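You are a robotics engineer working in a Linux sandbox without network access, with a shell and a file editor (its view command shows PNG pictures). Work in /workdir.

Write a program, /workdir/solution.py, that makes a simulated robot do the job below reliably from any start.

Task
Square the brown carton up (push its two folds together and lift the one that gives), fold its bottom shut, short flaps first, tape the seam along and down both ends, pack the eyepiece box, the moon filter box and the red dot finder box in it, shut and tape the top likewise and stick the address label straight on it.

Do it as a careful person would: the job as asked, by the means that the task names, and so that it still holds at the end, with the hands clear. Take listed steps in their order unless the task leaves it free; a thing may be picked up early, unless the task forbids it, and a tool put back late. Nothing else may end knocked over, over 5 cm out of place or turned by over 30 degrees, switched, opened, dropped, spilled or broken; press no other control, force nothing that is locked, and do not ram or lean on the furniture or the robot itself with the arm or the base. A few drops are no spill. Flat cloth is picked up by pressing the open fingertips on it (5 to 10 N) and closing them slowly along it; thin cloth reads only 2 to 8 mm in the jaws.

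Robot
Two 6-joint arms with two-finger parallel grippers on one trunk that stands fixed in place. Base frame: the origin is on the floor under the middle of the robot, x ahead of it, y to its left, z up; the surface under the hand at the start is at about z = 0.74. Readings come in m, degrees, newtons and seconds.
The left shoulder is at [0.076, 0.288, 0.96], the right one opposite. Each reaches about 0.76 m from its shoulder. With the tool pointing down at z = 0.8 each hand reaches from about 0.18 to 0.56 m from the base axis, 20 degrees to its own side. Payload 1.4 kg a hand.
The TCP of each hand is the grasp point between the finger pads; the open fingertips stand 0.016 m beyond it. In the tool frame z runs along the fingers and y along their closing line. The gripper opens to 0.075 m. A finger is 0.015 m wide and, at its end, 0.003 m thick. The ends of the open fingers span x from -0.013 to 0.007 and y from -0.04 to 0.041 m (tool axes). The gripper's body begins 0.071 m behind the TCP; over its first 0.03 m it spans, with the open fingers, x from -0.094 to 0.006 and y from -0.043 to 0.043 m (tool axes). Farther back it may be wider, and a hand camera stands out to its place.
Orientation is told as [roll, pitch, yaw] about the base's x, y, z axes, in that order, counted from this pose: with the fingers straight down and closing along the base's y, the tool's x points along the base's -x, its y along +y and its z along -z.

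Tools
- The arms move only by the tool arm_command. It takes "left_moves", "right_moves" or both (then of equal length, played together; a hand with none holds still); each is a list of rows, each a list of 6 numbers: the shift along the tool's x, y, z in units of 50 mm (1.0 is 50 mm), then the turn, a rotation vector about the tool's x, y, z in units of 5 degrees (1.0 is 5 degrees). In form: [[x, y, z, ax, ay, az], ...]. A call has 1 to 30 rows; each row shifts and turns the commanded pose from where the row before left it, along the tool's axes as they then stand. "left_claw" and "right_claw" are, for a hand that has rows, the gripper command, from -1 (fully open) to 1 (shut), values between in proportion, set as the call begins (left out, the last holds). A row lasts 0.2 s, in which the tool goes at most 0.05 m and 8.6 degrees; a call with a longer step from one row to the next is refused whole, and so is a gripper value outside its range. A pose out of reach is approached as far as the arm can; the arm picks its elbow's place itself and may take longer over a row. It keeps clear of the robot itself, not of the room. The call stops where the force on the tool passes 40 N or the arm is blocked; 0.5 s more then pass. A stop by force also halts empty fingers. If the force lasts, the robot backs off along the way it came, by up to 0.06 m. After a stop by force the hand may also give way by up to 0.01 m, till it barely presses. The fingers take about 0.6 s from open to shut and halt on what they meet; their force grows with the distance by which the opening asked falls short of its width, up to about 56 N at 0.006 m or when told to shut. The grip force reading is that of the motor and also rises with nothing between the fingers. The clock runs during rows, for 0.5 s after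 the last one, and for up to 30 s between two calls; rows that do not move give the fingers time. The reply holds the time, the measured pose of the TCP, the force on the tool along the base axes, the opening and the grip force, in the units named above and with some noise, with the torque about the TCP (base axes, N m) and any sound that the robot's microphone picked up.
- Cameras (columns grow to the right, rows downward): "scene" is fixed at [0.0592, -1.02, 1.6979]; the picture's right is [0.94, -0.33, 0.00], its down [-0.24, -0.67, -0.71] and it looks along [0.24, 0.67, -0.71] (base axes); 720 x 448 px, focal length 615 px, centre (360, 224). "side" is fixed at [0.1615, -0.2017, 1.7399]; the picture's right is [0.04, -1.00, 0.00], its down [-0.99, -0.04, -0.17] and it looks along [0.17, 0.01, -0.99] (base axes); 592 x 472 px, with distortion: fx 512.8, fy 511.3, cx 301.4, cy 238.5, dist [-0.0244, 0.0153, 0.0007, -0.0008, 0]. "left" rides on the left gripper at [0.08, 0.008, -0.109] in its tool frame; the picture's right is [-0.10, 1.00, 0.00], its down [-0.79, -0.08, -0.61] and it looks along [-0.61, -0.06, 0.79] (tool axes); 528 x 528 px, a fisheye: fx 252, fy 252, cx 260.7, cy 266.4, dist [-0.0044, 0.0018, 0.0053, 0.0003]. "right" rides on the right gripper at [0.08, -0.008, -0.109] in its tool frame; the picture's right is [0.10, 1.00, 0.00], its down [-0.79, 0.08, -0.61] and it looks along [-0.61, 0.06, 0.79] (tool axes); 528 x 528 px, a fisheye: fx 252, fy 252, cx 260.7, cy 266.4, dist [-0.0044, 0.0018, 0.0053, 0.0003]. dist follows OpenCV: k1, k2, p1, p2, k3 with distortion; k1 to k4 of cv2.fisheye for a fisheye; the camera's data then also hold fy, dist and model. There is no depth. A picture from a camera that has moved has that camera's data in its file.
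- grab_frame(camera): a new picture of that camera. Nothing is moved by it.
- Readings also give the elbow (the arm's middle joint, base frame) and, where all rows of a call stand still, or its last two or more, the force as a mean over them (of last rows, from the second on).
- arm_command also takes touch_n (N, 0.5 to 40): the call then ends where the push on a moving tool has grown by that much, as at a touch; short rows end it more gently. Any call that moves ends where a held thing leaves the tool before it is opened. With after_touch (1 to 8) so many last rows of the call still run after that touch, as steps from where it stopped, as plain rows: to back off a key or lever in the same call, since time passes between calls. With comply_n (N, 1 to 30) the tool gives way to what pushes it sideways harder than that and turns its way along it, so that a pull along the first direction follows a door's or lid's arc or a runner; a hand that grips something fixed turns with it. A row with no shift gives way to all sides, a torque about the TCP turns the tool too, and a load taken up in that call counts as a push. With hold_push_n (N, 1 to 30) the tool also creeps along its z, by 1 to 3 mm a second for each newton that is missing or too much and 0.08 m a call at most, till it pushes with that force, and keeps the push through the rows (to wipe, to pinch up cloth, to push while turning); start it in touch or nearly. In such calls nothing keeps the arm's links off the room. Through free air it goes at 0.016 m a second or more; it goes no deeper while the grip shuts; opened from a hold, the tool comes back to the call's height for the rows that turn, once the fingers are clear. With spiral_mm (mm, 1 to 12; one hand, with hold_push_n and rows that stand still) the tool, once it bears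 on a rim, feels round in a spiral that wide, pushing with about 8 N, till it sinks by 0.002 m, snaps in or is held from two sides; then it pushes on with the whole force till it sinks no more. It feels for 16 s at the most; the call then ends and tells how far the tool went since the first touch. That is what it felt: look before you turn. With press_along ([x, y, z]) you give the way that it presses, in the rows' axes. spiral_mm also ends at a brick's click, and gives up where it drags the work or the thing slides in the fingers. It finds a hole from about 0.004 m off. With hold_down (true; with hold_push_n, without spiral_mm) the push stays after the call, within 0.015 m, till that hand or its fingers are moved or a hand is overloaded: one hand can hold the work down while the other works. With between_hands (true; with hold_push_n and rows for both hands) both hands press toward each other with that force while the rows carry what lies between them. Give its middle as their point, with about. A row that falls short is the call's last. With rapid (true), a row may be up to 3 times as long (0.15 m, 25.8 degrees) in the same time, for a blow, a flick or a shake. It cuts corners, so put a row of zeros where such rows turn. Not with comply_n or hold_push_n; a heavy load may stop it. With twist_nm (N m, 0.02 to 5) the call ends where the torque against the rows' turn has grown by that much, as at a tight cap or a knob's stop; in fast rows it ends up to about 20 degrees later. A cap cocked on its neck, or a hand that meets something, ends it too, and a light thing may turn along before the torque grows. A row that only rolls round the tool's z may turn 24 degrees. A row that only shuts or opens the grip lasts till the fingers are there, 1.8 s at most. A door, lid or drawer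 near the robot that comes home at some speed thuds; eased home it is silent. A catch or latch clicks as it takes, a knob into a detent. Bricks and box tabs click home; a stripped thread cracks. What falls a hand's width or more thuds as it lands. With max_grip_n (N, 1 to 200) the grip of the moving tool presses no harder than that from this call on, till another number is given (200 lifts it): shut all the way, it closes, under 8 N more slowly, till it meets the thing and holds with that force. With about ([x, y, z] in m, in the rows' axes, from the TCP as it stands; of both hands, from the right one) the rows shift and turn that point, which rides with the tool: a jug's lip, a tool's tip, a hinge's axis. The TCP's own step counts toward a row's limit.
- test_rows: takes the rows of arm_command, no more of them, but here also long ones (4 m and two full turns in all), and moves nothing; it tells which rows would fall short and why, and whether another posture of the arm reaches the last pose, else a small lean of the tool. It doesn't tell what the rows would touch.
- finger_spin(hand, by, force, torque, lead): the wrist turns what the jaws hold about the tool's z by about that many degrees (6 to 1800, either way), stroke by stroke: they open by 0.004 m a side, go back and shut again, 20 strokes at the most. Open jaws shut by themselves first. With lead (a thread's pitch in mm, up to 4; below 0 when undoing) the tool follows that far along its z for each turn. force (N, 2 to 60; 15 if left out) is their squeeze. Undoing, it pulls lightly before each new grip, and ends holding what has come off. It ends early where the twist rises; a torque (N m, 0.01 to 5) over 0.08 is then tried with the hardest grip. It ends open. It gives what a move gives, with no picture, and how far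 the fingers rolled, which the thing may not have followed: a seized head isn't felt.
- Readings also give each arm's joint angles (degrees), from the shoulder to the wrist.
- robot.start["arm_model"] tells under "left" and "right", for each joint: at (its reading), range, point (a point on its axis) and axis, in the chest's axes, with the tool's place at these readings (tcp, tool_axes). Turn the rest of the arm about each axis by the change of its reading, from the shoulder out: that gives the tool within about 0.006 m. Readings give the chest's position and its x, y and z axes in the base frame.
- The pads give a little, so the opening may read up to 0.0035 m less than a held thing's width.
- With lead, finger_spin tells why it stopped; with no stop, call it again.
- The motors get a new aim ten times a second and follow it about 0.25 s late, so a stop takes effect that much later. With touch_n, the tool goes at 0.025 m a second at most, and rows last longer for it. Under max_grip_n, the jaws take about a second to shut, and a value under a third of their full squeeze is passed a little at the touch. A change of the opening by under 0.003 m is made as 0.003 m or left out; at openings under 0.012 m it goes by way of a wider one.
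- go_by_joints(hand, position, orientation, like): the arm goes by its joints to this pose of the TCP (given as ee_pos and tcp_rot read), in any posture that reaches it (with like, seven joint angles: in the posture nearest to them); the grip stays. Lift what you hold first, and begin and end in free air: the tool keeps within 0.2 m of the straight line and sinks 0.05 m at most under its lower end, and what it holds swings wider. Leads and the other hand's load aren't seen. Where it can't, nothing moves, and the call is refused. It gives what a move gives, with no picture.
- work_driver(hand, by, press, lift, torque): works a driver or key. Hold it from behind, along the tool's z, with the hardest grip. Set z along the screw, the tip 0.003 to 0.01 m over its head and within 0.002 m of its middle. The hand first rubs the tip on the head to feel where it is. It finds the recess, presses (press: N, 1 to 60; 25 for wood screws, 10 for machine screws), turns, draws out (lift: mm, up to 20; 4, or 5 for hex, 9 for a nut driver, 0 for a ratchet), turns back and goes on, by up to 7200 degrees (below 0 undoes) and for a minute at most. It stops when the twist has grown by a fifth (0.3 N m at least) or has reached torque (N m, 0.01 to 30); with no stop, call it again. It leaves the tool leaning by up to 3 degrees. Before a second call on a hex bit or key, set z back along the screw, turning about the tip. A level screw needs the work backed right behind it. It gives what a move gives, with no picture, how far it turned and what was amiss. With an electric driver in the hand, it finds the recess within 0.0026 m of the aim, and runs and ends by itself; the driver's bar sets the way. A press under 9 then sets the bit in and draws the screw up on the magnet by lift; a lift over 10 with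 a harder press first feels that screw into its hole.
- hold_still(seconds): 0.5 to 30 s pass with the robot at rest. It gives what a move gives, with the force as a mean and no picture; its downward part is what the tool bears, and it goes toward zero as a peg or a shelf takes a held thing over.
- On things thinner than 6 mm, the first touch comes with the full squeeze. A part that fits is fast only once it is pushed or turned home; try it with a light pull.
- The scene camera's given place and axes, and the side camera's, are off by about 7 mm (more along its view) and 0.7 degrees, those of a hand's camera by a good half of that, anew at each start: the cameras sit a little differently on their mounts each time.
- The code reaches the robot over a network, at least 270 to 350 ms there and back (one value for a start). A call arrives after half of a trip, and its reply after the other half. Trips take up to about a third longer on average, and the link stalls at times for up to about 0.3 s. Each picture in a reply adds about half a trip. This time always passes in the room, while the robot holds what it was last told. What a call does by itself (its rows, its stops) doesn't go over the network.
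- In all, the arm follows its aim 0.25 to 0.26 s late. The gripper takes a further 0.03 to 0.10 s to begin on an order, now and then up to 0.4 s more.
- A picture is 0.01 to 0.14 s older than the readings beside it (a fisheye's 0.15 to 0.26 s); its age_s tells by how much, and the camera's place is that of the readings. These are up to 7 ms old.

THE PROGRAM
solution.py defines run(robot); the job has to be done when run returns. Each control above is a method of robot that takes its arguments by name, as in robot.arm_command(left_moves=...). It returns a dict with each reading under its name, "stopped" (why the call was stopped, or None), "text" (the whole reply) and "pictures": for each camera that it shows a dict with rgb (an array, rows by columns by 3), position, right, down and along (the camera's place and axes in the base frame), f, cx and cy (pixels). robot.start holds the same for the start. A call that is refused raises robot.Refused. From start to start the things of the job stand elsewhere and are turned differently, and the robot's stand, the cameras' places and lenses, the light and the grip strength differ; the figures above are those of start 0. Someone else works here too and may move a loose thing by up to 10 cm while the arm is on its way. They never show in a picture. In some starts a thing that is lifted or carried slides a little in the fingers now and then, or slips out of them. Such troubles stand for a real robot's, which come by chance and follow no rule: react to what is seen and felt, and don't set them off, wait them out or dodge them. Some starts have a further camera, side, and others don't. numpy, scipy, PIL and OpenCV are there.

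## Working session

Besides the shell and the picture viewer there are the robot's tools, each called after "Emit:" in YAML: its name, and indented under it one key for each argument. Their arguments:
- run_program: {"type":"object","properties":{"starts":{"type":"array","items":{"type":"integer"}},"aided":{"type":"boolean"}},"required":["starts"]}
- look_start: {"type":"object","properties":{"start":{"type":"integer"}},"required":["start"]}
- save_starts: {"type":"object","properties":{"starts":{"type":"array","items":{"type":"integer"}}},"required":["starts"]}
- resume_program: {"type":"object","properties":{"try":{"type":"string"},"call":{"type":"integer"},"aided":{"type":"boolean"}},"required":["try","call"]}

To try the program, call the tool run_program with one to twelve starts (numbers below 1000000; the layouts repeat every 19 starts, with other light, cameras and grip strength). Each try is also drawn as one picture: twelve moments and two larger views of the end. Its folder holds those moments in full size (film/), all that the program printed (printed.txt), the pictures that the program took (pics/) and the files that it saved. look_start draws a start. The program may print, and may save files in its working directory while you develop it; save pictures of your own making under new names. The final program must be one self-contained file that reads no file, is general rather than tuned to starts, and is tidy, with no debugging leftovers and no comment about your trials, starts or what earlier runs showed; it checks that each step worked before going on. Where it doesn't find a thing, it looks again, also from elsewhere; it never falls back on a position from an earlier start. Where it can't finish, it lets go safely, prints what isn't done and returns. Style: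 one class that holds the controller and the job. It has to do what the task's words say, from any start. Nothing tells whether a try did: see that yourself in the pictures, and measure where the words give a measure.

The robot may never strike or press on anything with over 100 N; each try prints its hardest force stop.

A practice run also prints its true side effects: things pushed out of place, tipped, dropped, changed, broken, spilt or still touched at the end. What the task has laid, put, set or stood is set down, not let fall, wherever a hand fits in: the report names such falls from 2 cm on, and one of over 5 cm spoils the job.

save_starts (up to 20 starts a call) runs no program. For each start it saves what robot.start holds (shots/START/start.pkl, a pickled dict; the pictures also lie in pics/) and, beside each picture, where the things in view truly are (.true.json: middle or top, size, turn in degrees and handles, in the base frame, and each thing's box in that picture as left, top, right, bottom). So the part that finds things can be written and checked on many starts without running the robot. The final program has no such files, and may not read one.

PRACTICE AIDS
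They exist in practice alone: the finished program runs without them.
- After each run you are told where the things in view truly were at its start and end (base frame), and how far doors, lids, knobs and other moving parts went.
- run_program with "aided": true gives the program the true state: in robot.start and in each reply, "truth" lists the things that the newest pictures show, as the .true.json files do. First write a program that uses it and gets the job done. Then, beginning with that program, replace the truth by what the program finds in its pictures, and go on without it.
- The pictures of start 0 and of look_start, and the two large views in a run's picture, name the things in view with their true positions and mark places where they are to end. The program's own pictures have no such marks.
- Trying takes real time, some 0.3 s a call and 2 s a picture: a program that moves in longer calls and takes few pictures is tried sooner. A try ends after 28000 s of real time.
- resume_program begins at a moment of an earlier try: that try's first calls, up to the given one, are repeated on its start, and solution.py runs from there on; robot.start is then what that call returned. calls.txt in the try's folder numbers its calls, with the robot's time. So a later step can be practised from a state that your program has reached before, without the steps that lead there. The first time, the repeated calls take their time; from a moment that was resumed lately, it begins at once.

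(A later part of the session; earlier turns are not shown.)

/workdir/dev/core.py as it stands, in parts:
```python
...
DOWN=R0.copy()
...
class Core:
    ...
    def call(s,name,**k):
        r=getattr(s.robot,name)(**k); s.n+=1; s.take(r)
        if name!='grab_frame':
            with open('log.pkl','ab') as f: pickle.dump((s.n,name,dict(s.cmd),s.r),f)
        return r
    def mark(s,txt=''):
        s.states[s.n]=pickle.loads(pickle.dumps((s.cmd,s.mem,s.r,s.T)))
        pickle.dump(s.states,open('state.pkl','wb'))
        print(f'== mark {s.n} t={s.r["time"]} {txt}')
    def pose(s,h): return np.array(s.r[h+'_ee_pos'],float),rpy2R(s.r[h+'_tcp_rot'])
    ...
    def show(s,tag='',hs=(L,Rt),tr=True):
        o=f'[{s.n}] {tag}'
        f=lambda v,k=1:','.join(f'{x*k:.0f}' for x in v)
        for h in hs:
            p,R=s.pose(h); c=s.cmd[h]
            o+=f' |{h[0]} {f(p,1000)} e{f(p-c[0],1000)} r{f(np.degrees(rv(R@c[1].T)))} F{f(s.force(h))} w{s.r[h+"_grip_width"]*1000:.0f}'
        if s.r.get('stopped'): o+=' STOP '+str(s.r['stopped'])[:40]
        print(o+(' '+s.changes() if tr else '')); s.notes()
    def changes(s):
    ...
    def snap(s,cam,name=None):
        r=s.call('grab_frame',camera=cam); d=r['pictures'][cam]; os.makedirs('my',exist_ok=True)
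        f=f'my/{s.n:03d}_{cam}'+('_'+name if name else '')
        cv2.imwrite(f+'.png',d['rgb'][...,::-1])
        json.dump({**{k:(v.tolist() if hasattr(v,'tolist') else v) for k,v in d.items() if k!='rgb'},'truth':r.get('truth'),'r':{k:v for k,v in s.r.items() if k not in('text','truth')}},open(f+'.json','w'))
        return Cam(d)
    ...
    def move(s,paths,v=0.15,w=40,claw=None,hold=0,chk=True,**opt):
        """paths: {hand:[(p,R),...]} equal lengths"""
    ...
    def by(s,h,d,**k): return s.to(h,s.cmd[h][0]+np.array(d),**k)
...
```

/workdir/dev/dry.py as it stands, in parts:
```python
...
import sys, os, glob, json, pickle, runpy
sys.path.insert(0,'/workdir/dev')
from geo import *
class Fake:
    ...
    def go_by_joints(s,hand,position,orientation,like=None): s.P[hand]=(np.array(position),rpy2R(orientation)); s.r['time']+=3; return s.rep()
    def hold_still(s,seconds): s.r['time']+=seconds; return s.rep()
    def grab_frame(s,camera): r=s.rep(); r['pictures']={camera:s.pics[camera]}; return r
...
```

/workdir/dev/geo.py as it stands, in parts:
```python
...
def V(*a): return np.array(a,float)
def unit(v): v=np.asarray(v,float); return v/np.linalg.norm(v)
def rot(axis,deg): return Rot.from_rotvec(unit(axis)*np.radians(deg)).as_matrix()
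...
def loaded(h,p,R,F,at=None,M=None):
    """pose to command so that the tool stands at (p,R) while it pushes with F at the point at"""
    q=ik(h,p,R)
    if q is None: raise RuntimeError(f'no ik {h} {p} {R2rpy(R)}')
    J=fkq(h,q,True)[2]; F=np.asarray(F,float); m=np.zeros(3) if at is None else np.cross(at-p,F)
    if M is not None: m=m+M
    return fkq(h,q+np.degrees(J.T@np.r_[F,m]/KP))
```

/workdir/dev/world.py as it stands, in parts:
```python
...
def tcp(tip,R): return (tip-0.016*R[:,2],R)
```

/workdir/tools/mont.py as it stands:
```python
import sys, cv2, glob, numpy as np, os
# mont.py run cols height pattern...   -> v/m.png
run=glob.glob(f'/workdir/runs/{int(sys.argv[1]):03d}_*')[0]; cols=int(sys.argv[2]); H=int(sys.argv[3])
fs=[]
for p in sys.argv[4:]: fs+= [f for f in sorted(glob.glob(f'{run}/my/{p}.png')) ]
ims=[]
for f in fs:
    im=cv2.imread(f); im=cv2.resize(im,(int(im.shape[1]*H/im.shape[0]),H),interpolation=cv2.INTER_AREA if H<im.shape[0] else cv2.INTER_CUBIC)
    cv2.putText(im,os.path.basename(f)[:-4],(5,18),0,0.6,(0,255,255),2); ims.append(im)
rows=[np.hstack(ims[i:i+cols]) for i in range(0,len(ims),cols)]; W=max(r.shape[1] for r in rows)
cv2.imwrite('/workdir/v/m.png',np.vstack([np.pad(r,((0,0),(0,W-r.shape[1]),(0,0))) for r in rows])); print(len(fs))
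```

View /workdir/v/m.png

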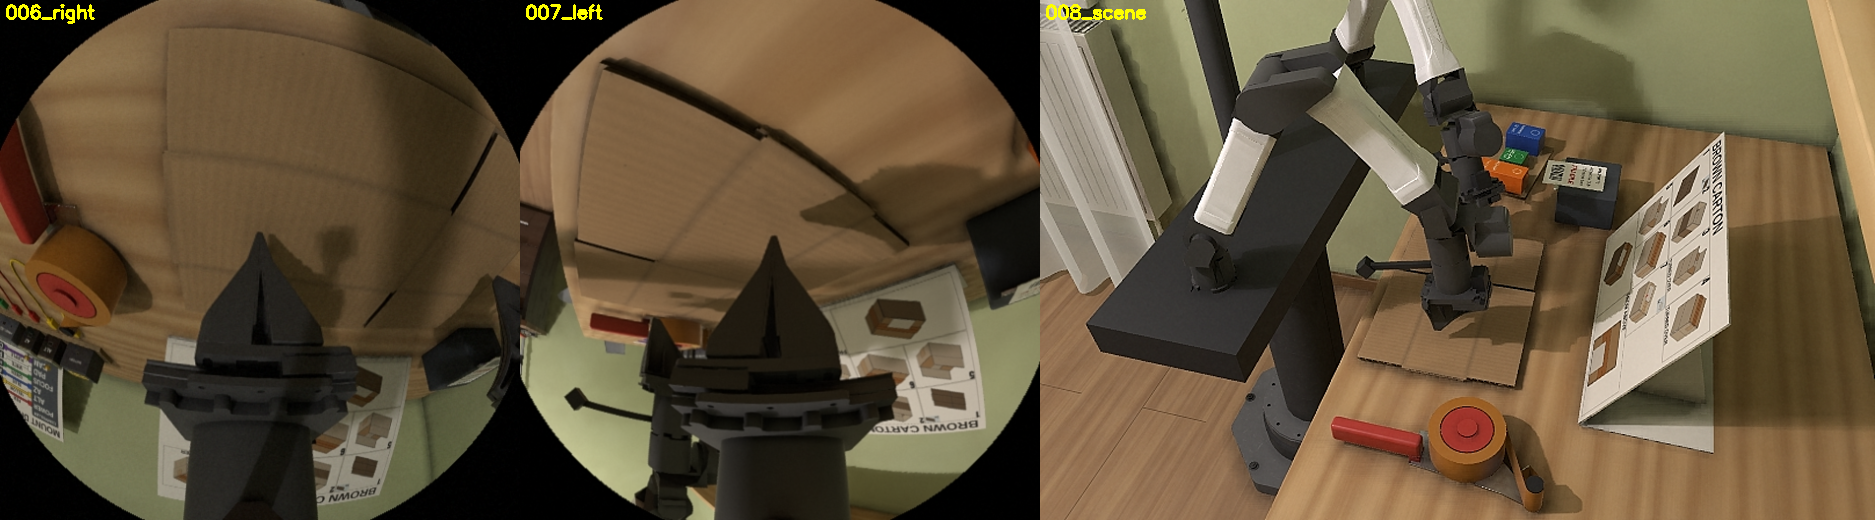

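Emit:
resume_program:
  try: "012_start4"
  call: 8
  aided: true

```text
start 4: the program ran to its end; ended at 38 s after 19 calls; force stops 0; side effects: parcel is still touched; parcel right is still touched; parcel left is still touched; parcel back is still touched; picture: runs/013_start4/film.png
truly, at the start (base frame, m): brown carton middle [0.44, -0.12, 0.742], turned -90.0 degrees; eyepiece box middle [0.439, 0.325, 0.771], turned -99.0 degrees; brown carton inside top [0.395, -0.12, 0.818], turned -90.0 degrees; moon filter box middle [0.428, 0.256, 0.761], turned -99.0 degrees; red dot finder box middle [0.417, 0.187, 0.769], turned -99.0 degrees; address label middle [0.564, 0.16, 0.815], turned -90.0 degrees; brown carton left bottom flap middle [0.355, -0.09, 0.748], turned to 0.0 degrees (shut 90.0, open 0.0); brown carton front bottom flap middle [0.351, -0.12, 0.742], turned to 0.0 degrees (shut 90.0, open 0.0); goods board middle [0.428, 0.256, 0.744], turned -99.0 degrees; brown carton left wall middle [0.44, -0.09, 0.748], turned to 2.0 degrees (shut 90.0, open 0.0); brown carton back bottom flap middle [0.351, -0.27, 0.751], turned to 0.0 degrees (shut 90.0, open 0.0); brown carton right bottom flap middle [0.355, -0.3, 0.744], turned to -0.0 degrees (shut 90.0, open 0.0); brown carton back wall middle [0.44, -0.27, 0.751], turned to 178.0 degrees (shut 90.0, open 0.0); brown carton left top flap middle [0.525, -0.09, 0.748], turned to 0.0 degrees (shut 90.0, open 0.0); brown carton front top flap middle [0.529, -0.12, 0.742], turned to 0.0 degrees (shut 90.0, open 0.0); brown carton right wall middle [0.44, -0.3, 0.744], turned to 2.0 degrees (shut 90.0, open 0.0)
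truly, at the end (base frame, m): brown carton middle [0.41, -0.052, 0.742], turned -89.0 degrees; eyepiece box middle [0.439, 0.325, 0.771], turned -99.0 degrees; brown carton inside top [0.365, -0.053, 0.818], turned -89.0 degrees; moon filter box middle [0.428, 0.256, 0.761], turned -99.0 degrees; red dot finder box middle [0.417, 0.187, 0.769], turned -99.0 degrees; address label middle [0.564, 0.16, 0.815], turned -90.0 degrees; brown carton right wall middle [0.413, -0.231, 0.754], turned to 9.4 degrees (shut 90.0, open 0.0); brown carton left wall middle [0.409, -0.021, 0.758], turned to 9.4 degrees (shut 90.0, open 0.0); brown carton back wall middle [0.412, -0.2, 0.77], turned to 170.6 degrees (shut 90.0, open 0.0); brown carton right bottom flap middle [0.328, -0.233, 0.754], turned to -0.0 degrees (shut 90.0, open 0.0); brown carton left top flap middle [0.494, -0.019, 0.758], turned to 0.0 degrees (shut 90.0, open 0.0); brown carton left bottom flap middle [0.324, -0.022, 0.758], turned to 0.0 degrees (shut 90.0, open 0.0); brown carton right top flap middle [0.498, -0.23, 0.754], turned to -0.0 degrees (shut 90.0, open 0.0); brown carton back bottom flap middle [0.324, -0.201, 0.77], turned to 0.0 degrees (shut 90.0, open 0.0); brown carton back top flap middle [0.501, -0.198, 0.77], turned to 0.0 degrees (shut 90.0, open 0.0); brown carton front top flap middle [0.499, -0.05, 0.742], turned to 0.1 degrees (shut 90.0, open 0.0)
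truly, parts that move: brown carton left bottom flap turns from 90 (shut) to 0 (open) degrees: 0 at the start, 0 to 0 on the way, 0 at the end; brown carton front bottom flap turns from 90 (shut) to 0 (open) degrees: 0 at the start, 0 to 0.1 on the way, 0.1 at the end; brown carton left wall turns from 90 (shut) to 0 (open) degrees: 2 at the start, 2 to 9.4 on the way, 9.4 at the end; brown carton back bottom flap turns from 90 (shut) to 0 (open) degrees: 0 at the start, 0 to 0 on the way, 0 at the end; brown carton right bottom flap turns from 90 (shut) to 0 (open) degrees: -0 at the start, -0 to -0 on the way, -0 at the end; brown carton back wall turns from 90 (shut) to 0 (open) degrees: 178 at the start, 170.6 to 178 on the way, 170.6 at the end; brown carton left top flap turns from 90 (shut) to 0 (open) degrees: 0 at the start, 0 to 0 on the way, 0 at the end; brown carton front top flap turns from 90 (shut) to 0 (open) degrees: 0 at the start, 0 to 0.1 on the way, 0.1 at the end
   !! 9 right fing/roll:-11 body/roll:-11
[10] down |l 410,67,756 e3,-2,10 r0,-1,-0 F-1,1,4 w0 |r 413,-345,757 e1,-2,12 r-0,-0,-0 F0,-1,6 w0 G=460,-439,769,0,0 fT=0
{'left': np.float64(0.002186736840386061), 'right': np.float64(0.003703026920608976)}
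   !! 10 right body/roll:-4 fing/roll:-3
   !! 11 right body/roll:1 fing/roll:5
[13] up |l 408,65,756 e9,5,11 r-0,-1,0 F1,5,8 w0 |r 412,-329,758 e3,-6,-1 r-1,-0,0 F2,-0,-1 w0 
[14] touch |l 408,62,756 e8,18,11 r1,-0,2 F-3,8,9 w0 |r 412,-321,758 e4,-14,-2 r-2,-1,-0 F1,-4,4 w0 C=410,-58,742,-89,0
== mark 16 t=21.4 
[17] F6 r30 W=2.0 |l 407,56,759 e-1,16,-4 r4,0,1 F-2,4,0 w0 |r 409,-315,762 e5,-21,-5 r-6,-2,-1 F-2,-3,0 w0 C=409,-53,743,-89,1
[18] F14 r30 W=2.0 |l 407,54,760 e-2,47,-26 r11,2,4 F-2,10,2 w0 |r 408,-313,762 e17,-52,-17 r-13,-5,-1 F-1,-11,0 w0 
[19] F14 r30 W=2.0 |l 407,55,760 e-2,49,-28 r12,2,4 F-2,12,-0 w0 |r 404,-313,767 e13,-51,-26 r-13,-4,-1 F1,-12,-1 w0 
[20] F20 r30 W=2.0 |l 407,53,761 e0,71,-47 r17,3,7 F-1,18,1 w0 |r 403,-311,774 e21,-70,-35 r-18,-6,-0 F1,-18,-1 w0 C=408,-52,746,-90,2
[21] F26 r30 W=2.0 |l 407,52,761 e5,91,-67 r23,4,10 F-0,23,1 w0 |r 402,-309,776 e29,-89,-45 r-23,-9,0 F1,-24,0 w0 
[22] F26 r22 W=2.0 |l 407,52,761 e5,91,-67 r23,4,10 F-1,23,1 w0 |r 404,-307,778 e31,-95,-39 r-22,-8,-1 F1,-25,0 w0 
[23] F26 r16 W=2.0 |l 407,52,761 e5,91,-67 r23,4,10 F-2,25,1 w0 |r 405,-305,778 e30,-99,-34 r-22,-8,-2 F2,-25,0 w0 
[24] F26 r10 W=2.0 |l 407,52,761 e5,91,-67 r23,4,10 F-1,23,1 w0 |r 406,-303,777 e27,-102,-29 r-23,-6,-3 F1,-25,-0 w0 
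[25] F26 r4 W=2.6 |l 407,52,761 e5,91,-67 r23,4,10 F-2,23,1 w0 |r 409,-301,778 e25,-105,-23 r-23,-5,-4 F2,-24,0 w0 C=410,-52,747,-89,3
== mark 25 t=37.2
```

```bash
cd /workdir; python tools/mont.py 13 4 480 '*' ; cat tools/tips.py; ls runs/013_start4/film
```

```text
4
import sys,glob,cv2,os,numpy as np
run=glob.glob(f'/workdir/runs/{int(sys.argv[1]):03d}_*')[0]; ims=[]
for f in sorted(glob.glob(run+'/my/*left*.png')+glob.glob(run+'/my/*right*.png'))[-4:]:
    im=cv2.imread(f)[160:300,200:330]; im=cv2.resize((255*(im/255.)**0.6).astype(np.uint8),None,fx=3,fy=3,interpolation=cv2.INTER_CUBIC); cv2.putText(im,os.path.basename(f)[:-4],(5,18),0,0.6,(0,255,255),2); ims.append(im)
cv2.imwrite('/workdir/v/m.png',np.hstack(ims))
00_0s.png
01_5s.png
02_5s.png
03_11s.png
04_13s.png
05_18s.png
06_18s.png
07_24s.png
08_29s.png
09_34s.png
10_34s.png
11_38s.png
```

View /workdir/v/m.png

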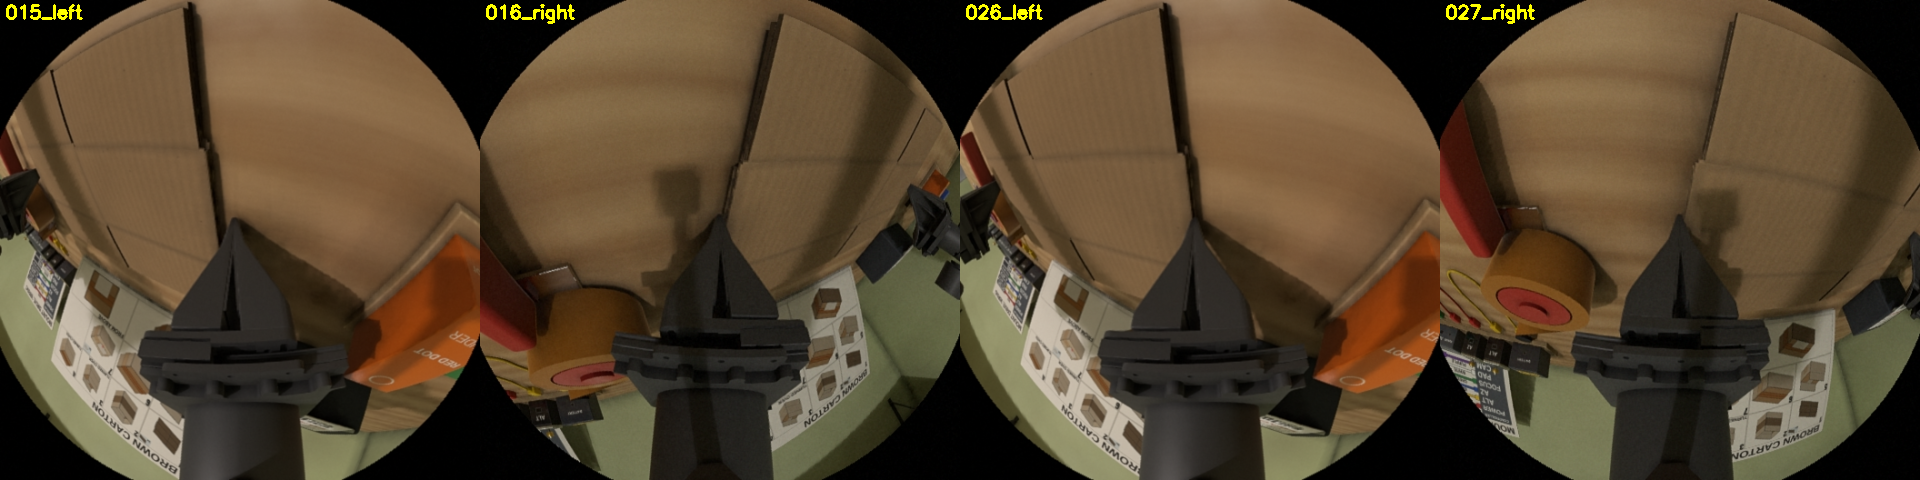

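```bash
cd /workdir
cat > solution.py <<'EOF'
import sys; sys.path.insert(0,'/workdir/dev')
from core import *
def run(robot):
    s=Core(robot); s.changes()
    ex,Ry=s.mem['ex'],s.mem['Ry']
    RL=Ry@rot(X,-30)@rot(Y,-5)@DOWN; RR=Ry@rot(X,4)@rot(Y,-10)@DOWN
    A=s.pose(L)[0]+0.016*RL[:,2]; C=s.pose(Rt)[0]+0.016*RR[:,2]
    arc=lambda t:0.15*(np.cos(np.radians(t))*ex+np.sin(np.radians(t))*Z)
    B=C-arc(7.5); print(A,C,B)
    def go(F,t,hold=1):
        C=B+arc(t); u=unit(C-A)
        s.move({L:[loaded(L,*tcp(A,RL),F*u-2*Z,A)],Rt:[loaded(Rt,*tcp(C,RR),-F*u,C)]},v=0.08,w=15,hold=hold,chk=False); s.show(f'F{F} t{t} W={s.T["left wall"]["now"]}')
    for F,t in ((20,10),(14,10),(10,10),(7,10),(7,20),(5,30),(4,45),(3,60),(3,75),(2,90)): go(F,t)
    s.mark(); s.snap('scene'); s.snap(L); s.snap(Rt)
    s.by(Rt,0.04*ex); s.show('off'); s.call('hold_still',seconds=3); s.show('3s'); s.call('hold_still',seconds=10); s.show('13s'); s.mark()
EOF
python dev/dry.py 13 25
```

```text
resume 013_start4 25
dry ok, t= 67.2
```

Emit:
resume_program:
  try: "013_start4"
  call: 25
  aided: true

```text
start 4: the program ran to its end; ended at 70 s after 16 calls; force stops 0; side effects: parcel right is still touched; parcel left is still touched; picture: runs/014_start4/film.png
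truly, at the start (base frame, m): brown carton middle [0.44, -0.12, 0.742], turned -90.0 degrees; eyepiece box middle [0.439, 0.325, 0.771], turned -99.0 degrees; brown carton inside top [0.395, -0.12, 0.818], turned -90.0 degrees; moon filter box middle [0.428, 0.256, 0.761], turned -99.0 degrees; red dot finder box middle [0.417, 0.187, 0.769], turned -99.0 degrees; address label middle [0.564, 0.16, 0.815], turned -90.0 degrees; brown carton left bottom flap middle [0.355, -0.09, 0.748], turned to 0.0 degrees (shut 90.0, open 0.0); brown carton front bottom flap middle [0.351, -0.12, 0.742], turned to 0.0 degrees (shut 90.0, open 0.0); goods board middle [0.428, 0.256, 0.744], turned -99.0 degrees; brown carton left wall middle [0.44, -0.09, 0.748], turned to 2.0 degrees (shut 90.0, open 0.0); brown carton back bottom flap middle [0.351, -0.27, 0.751], turned to 0.0 degrees (shut 90.0, open 0.0); brown carton right bottom flap middle [0.355, -0.3, 0.744], turned to -0.0 degrees (shut 90.0, open 0.0); brown carton back wall middle [0.44, -0.27, 0.751], turned to 178.0 degrees (shut 90.0, open 0.0); brown carton left top flap middle [0.525, -0.09, 0.748], turned to 0.0 degrees (shut 90.0, open 0.0); brown carton front top flap middle [0.529, -0.12, 0.742], turned to 0.0 degrees (shut 90.0, open 0.0); brown carton right wall middle [0.44, -0.3, 0.744], turned to 2.0 degrees (shut 90.0, open 0.0)
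truly, at the end (base frame, m): brown carton middle [0.407, -0.056, 0.743], turned -89.0 degrees; eyepiece box middle [0.439, 0.325, 0.771], turned -99.0 degrees; brown carton inside top [0.363, -0.057, 0.82], turned -89.0 degrees; moon filter box middle [0.428, 0.256, 0.761], turned -99.0 degrees; red dot finder box middle [0.417, 0.187, 0.769], turned -99.0 degrees; address label middle [0.564, 0.16, 0.815], turned -90.0 degrees; brown carton left wall middle [0.406, 0.038, 0.82], turned to 80.1 degrees (shut 90.0, open 0.0); brown carton right wall middle [0.41, -0.176, 0.818], turned to 80.1 degrees (shut 90.0, open 0.0); brown carton left top flap middle [0.491, 0.04, 0.819], turned to 0.0 degrees (shut 90.0, open 0.0); brown carton left bottom flap middle [0.321, 0.036, 0.82], turned to 0.0 degrees (shut 90.0, open 0.0); brown carton back wall middle [0.409, -0.082, 0.895], turned to 99.9 degrees (shut 90.0, open 0.0); brown carton right bottom flap middle [0.325, -0.177, 0.819], turned to -0.0 degrees (shut 90.0, open 0.0); brown carton right top flap middle [0.495, -0.174, 0.818], turned to -0.0 degrees (shut 90.0, open 0.0); brown carton back bottom flap middle [0.32, -0.084, 0.895], turned to 0.0 degrees (shut 90.0, open 0.0); brown carton back top flap middle [0.498, -0.08, 0.894], turned to 0.0 degrees (shut 90.0, open 0.0); brown carton front top flap middle [0.496, -0.054, 0.743], turned to 0.1 degrees (shut 90.0, open 0.0)
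truly, parts that move: brown carton left bottom flap turns from 90 (shut) to 0 (open) degrees: 0 at the start, 0 to 0 on the way, 0 at the end; brown carton front bottom flap turns from 90 (shut) to 0 (open) degrees: 0 at the start, 0 to 0.1 on the way, 0.1 at the end; brown carton left wall turns from 90 (shut) to 0 (open) degrees: 2 at the start, 2 to 91.9 on the way, 80.1 at the end; brown carton back bottom flap turns from 90 (shut) to 0 (open) degrees: 0 at the start, 0 to 0 on the way, 0 at the end; brown carton right bottom flap turns from 90 (shut) to 0 (open) degrees: -0 at the start, -0 to -0 on the way, -0 at the end; brown carton back wall turns from 90 (shut) to 0 (open) degrees: 178 at the start, 88.1 to 178 on the way, 99.9 at the end; brown carton left top flap turns from 90 (shut) to 0 (open) degrees: 0 at the start, 0 to 0 on the way, 0 at the end; brown carton front top flap turns from 90 (shut) to 0 (open) degrees: 0 at the start, 0 to 0.1 on the way, 0.1 at the end
[0.409 0.044 0.748] [ 0.412 -0.3    0.762] [ 0.409 -0.151  0.743]
[26] F20 t10 W=12.4 |l 407,53,761 e1,82,-53 r17,3,7 F-1,22,0 w0 |r 412,-299,785 e19,-90,-12 r-19,-4,-4 F2,-21,3 w0 C=410,-52,742,-89,0 W=12
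[27] F14 t10 W=12.3 |l 407,55,760 e-2,59,-34 r12,2,4 F0,15,0 w0 |r 412,-301,785 e13,-66,-6 r-14,-2,-3 F-0,-15,1 w0 
[28] F10 t10 W=12.3 |l 406,56,760 e-2,44,-23 r8,2,3 F-1,11,2 w0 |r 412,-302,785 e9,-49,-3 r-10,-2,-2 F1,-12,1 w0 
[29] F7 t10 W=12.1 |l 406,57,759 e-1,32,-14 r6,1,2 F-2,9,2 w0 |r 412,-303,785 e7,-36,-2 r-7,-1,-2 F1,-8,0 w0 
[30] F7 t20 W=12.1 |l 406,57,759 e-2,33,-16 r6,1,2 F0,9,2 w0 |r 408,-300,804 e3,-39,-7 r-8,-1,-2 F0,-9,-1 w0 C=408,-51,747,-89,3
[31] F5 t30 W=11.7 |l 406,58,759 e-2,25,-11 r5,1,1 F-1,8,2 w0 |r 406,-295,827 e0,-36,-6 r-7,-0,-1 F-0,-7,-0 w0 C=408,-50,755,-90,7
[32] F4 t45 W=11.4 |l 407,61,758 e-1,24,-11 r5,1,2 F1,7,-0 w0 |r 407,-283,858 e1,-42,-5 r-9,0,-1 F-0,-9,2 w0 C=409,-45,764,-90,12 fB=0
[33] F3 t60 W=30.0 |l 407,61,757 e-0,20,-8 r4,0,1 F-0,4,1 w0 |r 406,-263,885 e-1,-49,-2 r-11,0,-1 F0,-8,2 w0 C=409,-47,760,-90,10 W=30
[34] F3 t75 W=75.5 |l 407,61,757 e-1,20,-9 r4,0,1 F-0,4,0 w0 |r 407,-194,904 e1,-15,2 r-3,-1,-0 F-1,-4,0 w0 C=411,-49,744,-89,1 W=76
[35] F2 t90 W=91.9 |l 406,59,757 e-1,12,-5 r3,0,1 F0,2,-0 w0 |r 406,-155,910 e0,-11,3 r-2,-0,-0 F-1,-3,1 w0 C=410,-53,745,-89,1 W=92
== mark 35 t=52.5 
[39] off |l 405,57,758 e-2,10,-5 r3,0,1 F1,2,-1 w0 |r 407,-190,903 e0,-6,-4 r-2,1,-1 F2,-1,-0 w0 C=408,-55,743,-89,0 W=80
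[40] 3s |l 404,56,757 e-2,10,-5 r3,0,1 F-0,1,-1 w0 |r 407,-191,903 e0,-6,-4 r-2,1,-1 F2,-0,0 w0 
[41] 13s |l 404,56,757 e-3,9,-5 r2,0,0 F-0,1,-1 w0 |r 407,-191,903 e0,-6,-4 r-2,1,-1 F1,-0,0 w0 
== mark 41 t=69.7
```

```bash
cd /workdir; cat > solution.py <<'EOF'
import sys; sys.path.insert(0,'/workdir/dev')
from core import *
def run(robot):
    s=Core(robot); s.changes()
    ex,Ry=s.mem['ex'],s.mem['Ry']
    RL=Ry@rot(X,-30)@rot(Y,-5)@DOWN; RR=Ry@rot(X,4)@rot(Y,-10)@DOWN
    A=V(0.409,0.044,0.748); B=V(0.409,-0.151,0.743)
    arc=lambda t:0.15*(np.cos(np.radians(t))*ex+np.sin(np.radians(t))*Z)
    def go(F,ts,hold=1):
        P=[];Q=[]
        for t in ts:
            C=B+arc(t); u=unit(C-A); P.append(loaded(L,*tcp(A,RL),F*u-2*Z,A)); Q.append(loaded(Rt,*tcp(C,RR),-F*u,C))
        s.move({L:P,Rt:Q},v=0.1,w=15,hold=hold,chk=False); s.show(f'F{F} t{t} W={s.T["left wall"]["now"]}',(Rt,))
    go(0,[60]); go(0,[45,30]); s.call('hold_still',seconds=5); s.show('5s')
    go(2,[45,60,75,90,100]); go(0,[85,70,55,40]); go(2,[55,70,85,100,110]); s.call('hold_still',seconds=3);go(0,[95,80,65,50]); s.call('hold_still',seconds=10); s.show('10s')
    s.mark(); s.snap('scene')
EOF
python dev/dry.py 14 41
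```

```text
resume 014_start4 41
dry ok, t= 103.4
```

Emit:
resume_program:
  try: "014_start4"
  call: 41
  aided: true

```text
start 4: the program ran to its end; ended at 106 s after 10 calls; force stops 0; side effects: none; picture: runs/015_start4/film.png
truly, at the start (base frame, m): brown carton middle [0.44, -0.12, 0.742], turned -90.0 degrees; eyepiece box middle [0.439, 0.325, 0.771], turned -99.0 degrees; brown carton inside top [0.395, -0.12, 0.818], turned -90.0 degrees; moon filter box middle [0.428, 0.256, 0.761], turned -99.0 degrees; red dot finder box middle [0.417, 0.187, 0.769], turned -99.0 degrees; address label middle [0.564, 0.16, 0.815], turned -90.0 degrees; brown carton left bottom flap middle [0.355, -0.09, 0.748], turned to 0.0 degrees (shut 90.0, open 0.0); brown carton front bottom flap middle [0.351, -0.12, 0.742], turned to 0.0 degrees (shut 90.0, open 0.0); goods board middle [0.428, 0.256, 0.744], turned -99.0 degrees; brown carton left wall middle [0.44, -0.09, 0.748], turned to 2.0 degrees (shut 90.0, open 0.0); brown carton back bottom flap middle [0.351, -0.27, 0.751], turned to 0.0 degrees (shut 90.0, open 0.0); brown carton right bottom flap middle [0.355, -0.3, 0.744], turned to -0.0 degrees (shut 90.0, open 0.0); brown carton back wall middle [0.44, -0.27, 0.751], turned to 178.0 degrees (shut 90.0, open 0.0); brown carton left top flap middle [0.525, -0.09, 0.748], turned to 0.0 degrees (shut 90.0, open 0.0); brown carton front top flap middle [0.529, -0.12, 0.742], turned to 0.0 degrees (shut 90.0, open 0.0); brown carton right wall middle [0.44, -0.3, 0.744], turned to 2.0 degrees (shut 90.0, open 0.0)
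truly, at the end (base frame, m): brown carton middle [0.405, -0.07, 0.742], turned -90.0 degrees; eyepiece box middle [0.439, 0.325, 0.771], turned -99.0 degrees; brown carton inside top [0.36, -0.07, 0.818], turned -90.0 degrees; moon filter box middle [0.428, 0.256, 0.761], turned -99.0 degrees; red dot finder box middle [0.417, 0.187, 0.769], turned -99.0 degrees; address label middle [0.564, 0.16, 0.815], turned -90.0 degrees; brown carton right wall middle [0.406, -0.204, 0.813], turned to 68.5 degrees (shut 90.0, open 0.0); brown carton left wall middle [0.404, 0.009, 0.814], turned to 68.5 degrees (shut 90.0, open 0.0); brown carton right bottom flap middle [0.321, -0.205, 0.813], turned to -0.0 degrees (shut 90.0, open 0.0); brown carton right top flap middle [0.491, -0.203, 0.813], turned to -0.0 degrees (shut 90.0, open 0.0); brown carton left top flap middle [0.489, 0.009, 0.814], turned to 1.4 degrees (shut 90.0, open 0.0); brown carton left bottom flap middle [0.319, 0.009, 0.814], turned to 0.0 degrees (shut 90.0, open 0.0); brown carton back wall middle [0.405, -0.125, 0.885], turned to 111.5 degrees (shut 90.0, open 0.0); brown carton back bottom flap middle [0.316, -0.125, 0.885], turned to 0.0 degrees (shut 90.0, open 0.0); brown carton back top flap middle [0.494, -0.124, 0.885], turned to 0.0 degrees (shut 90.0, open 0.0); brown carton front top flap middle [0.494, -0.069, 0.742], turned to 0.1 degrees (shut 90.0, open 0.0)
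truly, parts that move: brown carton left bottom flap turns from 90 (shut) to 0 (open) degrees: 0 at the start, 0 to 0 on the way, 0 at the end; brown carton front bottom flap turns from 90 (shut) to 0 (open) degrees: 0 at the start, 0 to 0.1 on the way, 0.1 at the end; brown carton left wall turns from 90 (shut) to 0 (open) degrees: 2 at the start, 2 to 120.3 on the way, 68.5 at the end; brown carton back bottom flap turns from 90 (shut) to 0 (open) degrees: 0 at the start, 0 to 0 on the way, 0 at the end; brown carton right bottom flap turns from 90 (shut) to 0 (open) degrees: -0 at the start, -0 to -0 on the way, -0 at the end; brown carton back wall turns from 90 (shut) to 0 (open) degrees: 178 at the start, 59.7 to 178 on the way, 111.5 at the end; brown carton left top flap turns from 90 (shut) to 0 (open) degrees: 0 at the start, 0 to 1.4 on the way, 1.4 at the end; brown carton front top flap turns from 90 (shut) to 0 (open) degrees: 0 at the start, 0 to 0.1 on the way, 0.1 at the end
[42] F0 t60 W=63.8 |r 408,-232,887 e1,-4,-2 r-1,1,-0 F1,-0,0 w0 W=64
[43] F0 t30 W=36.1 |r 412,-285,839 e3,-3,6 r-1,-0,-0 F1,0,-0 w0 C=408,-54,742,-88,0 W=36
[44] 5s |l 404,57,757 e0,0,2 r0,-0,0 F-1,1,2 w0 |r 412,-285,839 e3,-3,5 r-1,-0,-0 F0,-0,1 w0 
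[45] F2 t100 W=107.7 |r 402,-139,904 e-3,-21,-1 r-4,1,-0 F-2,-4,0 w0 C=406,-76,747,-89,1 W=108
[46] F0 t40 W=47.6 |r 412,-268,860 e3,-0,5 r-0,-1,-0 F0,-0,0 w0 C=407,-56,742,-89,0 W=48
[47] F2 t110 W=120.1 |r 401,-124,895 e-4,-30,-3 r-5,1,-0 F-2,-4,0 w0 C=406,-87,749,-90,3 W=120
[49] F0 t50 W=68.5 |r 407,-249,872 e-1,-0,-1 r-0,0,-1 F1,-0,0 w0 C=405,-70,742,-90,0 W=68
[50] 10s |l 405,59,757 e1,3,2 r0,-0,1 F0,1,1 w0 |r 407,-249,872 e-1,-1,-2 r-0,0,-1 F1,0,0 w0 
== mark 50 t=105.5
```

```bash
cd /workdir
cat > solution.py <<'EOF'
import sys; sys.path.insert(0,'/workdir/dev')
from core import *
def run(robot):
    s=Core(robot); s.changes()
    ex,Ry=s.mem['ex'],s.mem['Ry']
    RL=Ry@rot(X,-40)@rot(Y,-5)@DOWN; RR=Ry@rot(X,4)@rot(Y,-10)@DOWN
    arc=lambda t,r=0.145:r*(np.cos(np.radians(t))*ex+np.sin(np.radians(t))*Z)
    A=V(0.405,0.0,0.746)
    s.move({L:[tcp(A+0.004*Z+0.004*ex,RL)],Rt:[(s.cmd[Rt][0]+0.035*ex,RR)]},v=0.05); s.show('shift')
    t=s.T['brown carton']; A=V(*t['centre'][:2],0.746)-0.108*ex; B=A+0.21*ex
    def go(F,ts,hold=1,back=0,r=0.145):
        P=[];Q=[]
        for t in ts:
            C=B+arc(t,r); u=unit(C-A); P.append(loaded(L,*tcp(A-back*ex+back*0.3*Z,RL),(F*u-2*Z)*(back==0),A)); Q.append(loaded(Rt,*tcp(C,RR),-F*u,C))
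        s.move({L:P,Rt:Q},v=0.1,w=15,hold=hold,chk=False); s.show(f'F{F} t{t} W={s.T["left wall"]["now"]}',(Rt,))
    go(2,[60,75,90,105]); go(3,[115],r=0.135); go(3,[120],back=0.03,r=0.13); go(3,[130],back=0.1,r=0.13);  s.snap('scene')
    go(0,[115,100,85,70,60],back=0.1); s.call('hold_still',seconds=2); s.show('2s'); s.mark()
    s.snap('scene')
EOF
python dev/dry.py 15 50
```

```text
resume 015_start4 50
dry ok, t= 120.4
```

Emit:
resume_program:
  try: "015_start4"
  call: 50
  aided: true

```text
start 4: the program ran to its end; ended at 122 s after 9 calls; force stops 0; side effects: none; picture: runs/016_start4/film.png
truly, at the start (base frame, m): brown carton middle [0.44, -0.12, 0.742], turned -90.0 degrees; eyepiece box middle [0.439, 0.325, 0.771], turned -99.0 degrees; brown carton inside top [0.395, -0.12, 0.818], turned -90.0 degrees; moon filter box middle [0.428, 0.256, 0.761], turned -99.0 degrees; red dot finder box middle [0.417, 0.187, 0.769], turned -99.0 degrees; address label middle [0.564, 0.16, 0.815], turned -90.0 degrees; brown carton left bottom flap middle [0.355, -0.09, 0.748], turned to 0.0 degrees (shut 90.0, open 0.0); brown carton front bottom flap middle [0.351, -0.12, 0.742], turned to 0.0 degrees (shut 90.0, open 0.0); goods board middle [0.428, 0.256, 0.744], turned -99.0 degrees; brown carton left wall middle [0.44, -0.09, 0.748], turned to 2.0 degrees (shut 90.0, open 0.0); brown carton back bottom flap middle [0.351, -0.27, 0.751], turned to 0.0 degrees (shut 90.0, open 0.0); brown carton right bottom flap middle [0.355, -0.3, 0.744], turned to -0.0 degrees (shut 90.0, open 0.0); brown carton back wall middle [0.44, -0.27, 0.751], turned to 178.0 degrees (shut 90.0, open 0.0); brown carton left top flap middle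 [0.525, -0.09, 0.748], turned to 0.0 degrees (shut 90.0, open 0.0); brown carton front top flap middle [0.529, -0.12, 0.742], turned to 0.0 degrees (shut 90.0, open 0.0); brown carton right wall middle [0.44, -0.3, 0.744], turned to 2.0 degrees (shut 90.0, open 0.0)
truly, at the end (base frame, m): brown carton middle [0.396, -0.051, 0.742], turned -89.0 degrees; eyepiece box middle [0.439, 0.325, 0.771], turned -99.0 degrees; moon filter box middle [0.428, 0.256, 0.761], turned -99.0 degrees; red dot finder box middle [0.417, 0.187, 0.769], turned -99.0 degrees; address label middle [0.564, 0.16, 0.815], turned -90.0 degrees; brown carton left wall middle [0.395, 0.033, 0.816], turned to 72.3 degrees (shut 90.0, open 0.0); brown carton left top flap middle [0.48, 0.034, 0.815], turned to 1.3 degrees (shut 90.0, open 0.0); brown carton right wall middle [0.399, -0.18, 0.815], turned to 72.3 degrees (shut 90.0, open 0.0); brown carton left bottom flap middle [0.31, 0.032, 0.816], turned to 0.0 degrees (shut 90.0, open 0.0); brown carton right top flap middle [0.484, -0.178, 0.814], turned to -0.0 degrees (shut 90.0, open 0.0); brown carton right bottom flap middle [0.314, -0.182, 0.814], turned to -0.0 degrees (shut 90.0, open 0.0); goods board middle [0.428, 0.256, 0.744], turned -99.0 degrees; brown carton back wall middle [0.397, -0.096, 0.888], turned to 107.7 degrees (shut 90.0, open 0.0); brown carton front top flap middle [0.485, -0.049, 0.742], turned to 0.2 degrees (shut 90.0, open 0.0); brown carton front bottom flap middle [0.308, -0.052, 0.742], turned to 0.7 degrees (shut 90.0, open 0.0); brown carton back top flap middle [0.486, -0.094, 0.888], turned to 0.0 degrees (shut 90.0, open 0.0)
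truly, parts that move: brown carton left bottom flap turns from 90 (shut) to 0 (open) degrees: 0 at the start, 0 to 0 on the way, 0 at the end; brown carton front bottom flap turns from 90 (shut) to 0 (open) degrees: 0 at the start, 0 to 0.7 on the way, 0.7 at the end; brown carton left wall turns from 90 (shut) to 0 (open) degrees: 2 at the start, 2 to 122.5 on the way, 72.3 at the end; brown carton back bottom flap turns from 90 (shut) to 0 (open) degrees: 0 at the start, 0 to 0 on the way, 0 at the end; brown carton right bottom flap turns from 90 (shut) to 0 (open) degrees: -0 at the start, -0 to -0 on the way, -0 at the end; brown carton back wall turns from 90 (shut) to 0 (open) degrees: 178 at the start, 57.5 to 178 on the way, 107.7 at the end; brown carton left top flap turns from 90 (shut) to 0 (open) degrees: 0 at the start, 0 to 1.4 on the way, 1.3 at the end; brown carton front top flap turns from 90 (shut) to 0 (open) degrees: 0 at the start, 0 to 0.2 on the way, 0.2 at the end
[51] shift |l 408,10,766 e5,4,4 r1,-1,1 F-0,1,1 w0 |r 409,-284,871 e0,-0,-3 r-0,0,-1 F0,-0,-0 w0 C=404,-103,742,-89,0 W=64
[52] F2 t105 W=102.7 |r 398,-178,899 e-4,-16,-1 r-2,0,-0 F-1,-4,-1 w0 C=399,-108,748,-91,4 W=103
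[53] F3 t115 W=118.3 |r 396,-164,883 e-5,-26,2 r-5,0,-0 F-1,-4,2 w0 C=395,-121,744,-91,1 W=118
[54] F3 t120 W=119.6 |r 398,-141,877 e-3,-11,4 r-2,-0,-0 F-0,-2,2 w0 C=397,-100,742,-89,0 W=120
[55] F3 t130 W=122.5 |r 398,-118,863 e-3,-7,4 r-1,-0,0 F-2,-1,1 w0 C=397,-75,742,-90,0 W=122 goods=428,256,744,-99,0
[57] F0 t60 W=72.3 |r 404,-279,886 e-0,0,-1 r-0,0,-0 F1,0,1 w0 C=396,-51,742,-89,0 W=72
[58] 2s |l 397,114,783 e-2,-1,-5 r1,0,0 F1,-1,-1 w0 |r 404,-279,886 e-0,0,-1 r-0,0,-0 F1,0,0 w0 
== mark 58 t=121.1
```

```bash
cd /workdir; cat > solution.py <<'EOF'
import sys; sys.path.insert(0,'/workdir/dev')
from core import *
def run(robot):
    s=Core(robot); s.changes()
    ex,Ry=s.mem['ex'],s.mem['Ry']
    RL=Ry@rot(X,-35)@rot(Y,-5)@DOWN; RR=Ry@rot(Y,-10)@DOWN
    arc=lambda t,r=0.151:r*(np.cos(np.radians(t))*ex+np.sin(np.radians(t))*Z)
    s.by(Rt,0.05*Z+0.02*ex)
    s.move({L:[tcp(V(0.40,0.08,0.748),RL),tcp(V(0.405,0.0,0.748),RL)]},v=0.06); s.show('shift')
    t=s.T['brown carton']; A=V(*t['centre'][:2],0.746)-0.108*ex; B=A+0.21*ex
    W=s.T['left wall']['now']; P=lambda t:B+arc(t)-0.035*ex+0.003*Z
    s.move({Rt:[tcp(P(W)+0.03*Z,RR)]}); s.move({Rt:[tcp(P(W),RR)]},v=0.05)
    def go(F,ts,left=True,hold=1):
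        Q=[loaded(Rt,*tcp(P(t),RR),F,P(t)) for t in ts]; d={Rt:Q}
        if left: d[L]=[loaded(L,*tcp(A,RL),2*ex-2*Z,A)]*len(Q)
        s.move(d,v=0.1,w=15,hold=hold,chk=False); s.show(f't{ts[-1]} W={s.T["left wall"]["now"]}',(Rt,))
    go(-3*Z-2*ex,[W]); go(-5*Z-4*ex,[80,90]); go(-7*Z-2*ex,[100,110]);
    s.move({L:[tcp(A-0.03*ex+0.02*Z,RL),tcp(A-0.13*ex+0.13*Z,RL)]}); s.show('left off',(Rt,))
    go(-5*Z,[120,130,140],False);  s.snap('scene')
    go(0*Z,[125,110,95,80],False); s.by(Rt,0.03*Z); s.call('hold_still',seconds=2); s.show('2s'); s.mark()
    s.snap('scene')
EOF
python dev/dry.py 16 58
```

```text
resume 016_start4 58
dry ok, t= 144.2
```

Emit:
resume_program:
  try: "016_start4"
  call: 58
  aided: true

```text
start 4: the program ran to its end; ended at 145 s after 14 calls; force stops 0; side effects: none; picture: runs/017_start4/film.png
truly, at the start (base frame, m): brown carton middle [0.44, -0.12, 0.742], turned -90.0 degrees; eyepiece box middle [0.439, 0.325, 0.771], turned -99.0 degrees; brown carton inside top [0.395, -0.12, 0.818], turned -90.0 degrees; moon filter box middle [0.428, 0.256, 0.761], turned -99.0 degrees; red dot finder box middle [0.417, 0.187, 0.769], turned -99.0 degrees; address label middle [0.564, 0.16, 0.815], turned -90.0 degrees; brown carton left bottom flap middle [0.355, -0.09, 0.748], turned to 0.0 degrees (shut 90.0, open 0.0); brown carton front bottom flap middle [0.351, -0.12, 0.742], turned to 0.0 degrees (shut 90.0, open 0.0); goods board middle [0.428, 0.256, 0.744], turned -99.0 degrees; brown carton left wall middle [0.44, -0.09, 0.748], turned to 2.0 degrees (shut 90.0, open 0.0); brown carton back bottom flap middle [0.351, -0.27, 0.751], turned to 0.0 degrees (shut 90.0, open 0.0); brown carton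 right bottom flap middle [0.355, -0.3, 0.744], turned to -0.0 degrees (shut 90.0, open 0.0); brown carton back wall middle [0.44, -0.27, 0.751], turned to 178.0 degrees (shut 90.0, open 0.0); brown carton left top flap middle [0.525, -0.09, 0.748], turned to 0.0 degrees (shut 90.0, open 0.0); brown carton front top flap middle [0.529, -0.12, 0.742], turned to 0.0 degrees (shut 90.0, open 0.0); brown carton right wall middle [0.44, -0.3, 0.744], turned to 2.0 degrees (shut 90.0, open 0.0)
truly, at the end (base frame, m): brown carton middle [0.396, -0.127, 0.742], turned -90.0 degrees; eyepiece box middle [0.439, 0.325, 0.771], turned -99.0 degrees; moon filter box middle [0.428, 0.256, 0.761], turned -99.0 degrees; red dot finder box middle [0.417, 0.187, 0.769], turned -99.0 degrees; address label middle [0.564, 0.16, 0.815], turned -90.0 degrees; brown carton back wall middle [0.397, -0.148, 0.894], turned to 98.1 degrees (shut 90.0, open 0.0); brown carton back bottom flap middle [0.308, -0.148, 0.894], turned to 0.0 degrees (shut 90.0, open 0.0); brown carton back top flap middle [0.485, -0.147, 0.894], turned to 0.0 degrees (shut 90.0, open 0.0); brown carton right wall middle [0.397, -0.244, 0.818], turned to 81.9 degrees (shut 90.0, open 0.0); brown carton right bottom flap middle [0.312, -0.245, 0.817], turned to -0.0 degrees (shut 90.0, open 0.0); brown carton right top flap middle [0.482, -0.243, 0.817], turned to -0.0 degrees (shut 90.0, open 0.0); goods board middle [0.428, 0.256, 0.744], turned -99.0 degrees; brown carton left wall middle [0.396, -0.03, 0.818], turned to 81.9 degrees (shut 90.0, open 0.0); brown carton left bottom flap middle [0.311, -0.031, 0.818], turned to 0.0 degrees (shut 90.0, open 0.0); brown carton left top flap middle [0.481, -0.03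, 0.818], turned to 1.3 degrees (shut 90.0, open 0.0); brown carton front bottom flap middle [0.308, -0.127, 0.742], turned to 0.7 degrees (shut 90.0, open 0.0)
truly, parts that move: brown carton left bottom flap turns from 90 (shut) to 0 (open) degrees: 0 at the start, 0 to 0 on the way, 0 at the end; brown carton front bottom flap turns from 90 (shut) to 0 (open) degrees: 0 at the start, 0 to 0.7 on the way, 0.7 at the end; brown carton left wall turns from 90 (shut) to 0 (open) degrees: 2 at the start, 2 to 135 on the way, 81.9 at the end; brown carton back bottom flap turns from 90 (shut) to 0 (open) degrees: 0 at the start, 0 to 0 on the way, 0 at the end; brown carton right bottom flap turns from 90 (shut) to 0 (open) degrees: -0 at the start, -0 to -0 on the way, -0 at the end; brown carton back wall turns from 90 (shut) to 0 (open) degrees: 178 at the start, 45 to 178 on the way, 98.1 at the end; brown carton left top flap turns from 90 (shut) to 0 (open) degrees: 0 at the start, 0 to 1.4 on the way, 1.3 at the end; brown carton front top flap turns from 90 (shut) to 0 (open) degrees: 0 at the start, 0 to 0.2 on the way, 0.2 at the end
[60] shift |l 402,12,762 e-1,3,1 r-0,0,-0 F-1,1,1 w0 |r 404,-299,930 e-1,-0,-7 r-0,1,-0 F0,0,-1 w0 C=398,-103,742,-89,0 W=70 bT=0 bB=0
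[63] t70.5 W=69.9 |r 396,-214,906 e2,-2,4 r-0,-1,0 F0,0,0 w0 C=398,-105,742,-89,0
[64] t90 W=90.7 |r 394,-156,914 e-0,-4,7 r-1,-1,0 F-2,-1,4 w0 W=91
[65] t110 W=116.0 |r 391,-116,900 e1,-4,9 r0,-1,0 F-1,-1,3 w0 C=396,-127,743,-90,1 W=116
[66] left off |r 391,-114,899 e1,-2,8 r0,-1,0 F-1,-1,2 w0 
[67] t140 W=135.0 |r 390,-70,869 e1,-11,21 r-0,-1,0 F-3,-4,9 w0 W=135
[69] t80 W=81.9 |r 396,-197,912 e-1,-1,-1 r-0,0,-0 F1,1,2 w0 W=82
[71] 2s |l 389,144,883 e-3,-0,-6 r1,1,0 F0,-0,-1 w0 |r 394,-198,937 e-3,-2,-6 r-1,1,-0 F0,0,-1 w0 
== mark 71 t=144.3
```

```bash
cd /workdir
ls runs/*/my | head -70; ls v
```

```text
runs/005_start5/my:
003_scene.json
003_scene.png
004_left.json
004_left.png
005_right.json
005_right.png
014_scene.json
014_scene.png

runs/006_start2/my:
014_scene.json
014_scene.png

runs/007_start2/my:
022_scene.json
022_scene.png
023_right.json
023_right.png

runs/008_start2/my:
008_left.json
008_left.png
009_right.json
009_right.png
018_left.json
018_left.png
019_right.json
019_right.png
028_left.json
028_left.png
029_right.json
029_right.png

runs/009_start2/my:
003_scene.json
003_scene.png
005_scene.json
005_scene.png
007_scene.json
007_scene.png
009_scene.json
009_scene.png
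011_right.json
011_right.png
013_right.json
013_right.png
015_right.json
015_right.png
017_right.json
017_right.png
019_scene.json
019_scene.png
020_side.json
020_side.png

runs/012_start4/my:
006_right.json
006_right.png
007_left.json
007_left.png
008_scene.json
008_scene.png

runs/013_start4/my:
015_left.json
015_left.png
016_right.json
016_right.png
026_left.json
a.png
m.png
sc0.png
sc1.png
sc2.png
```

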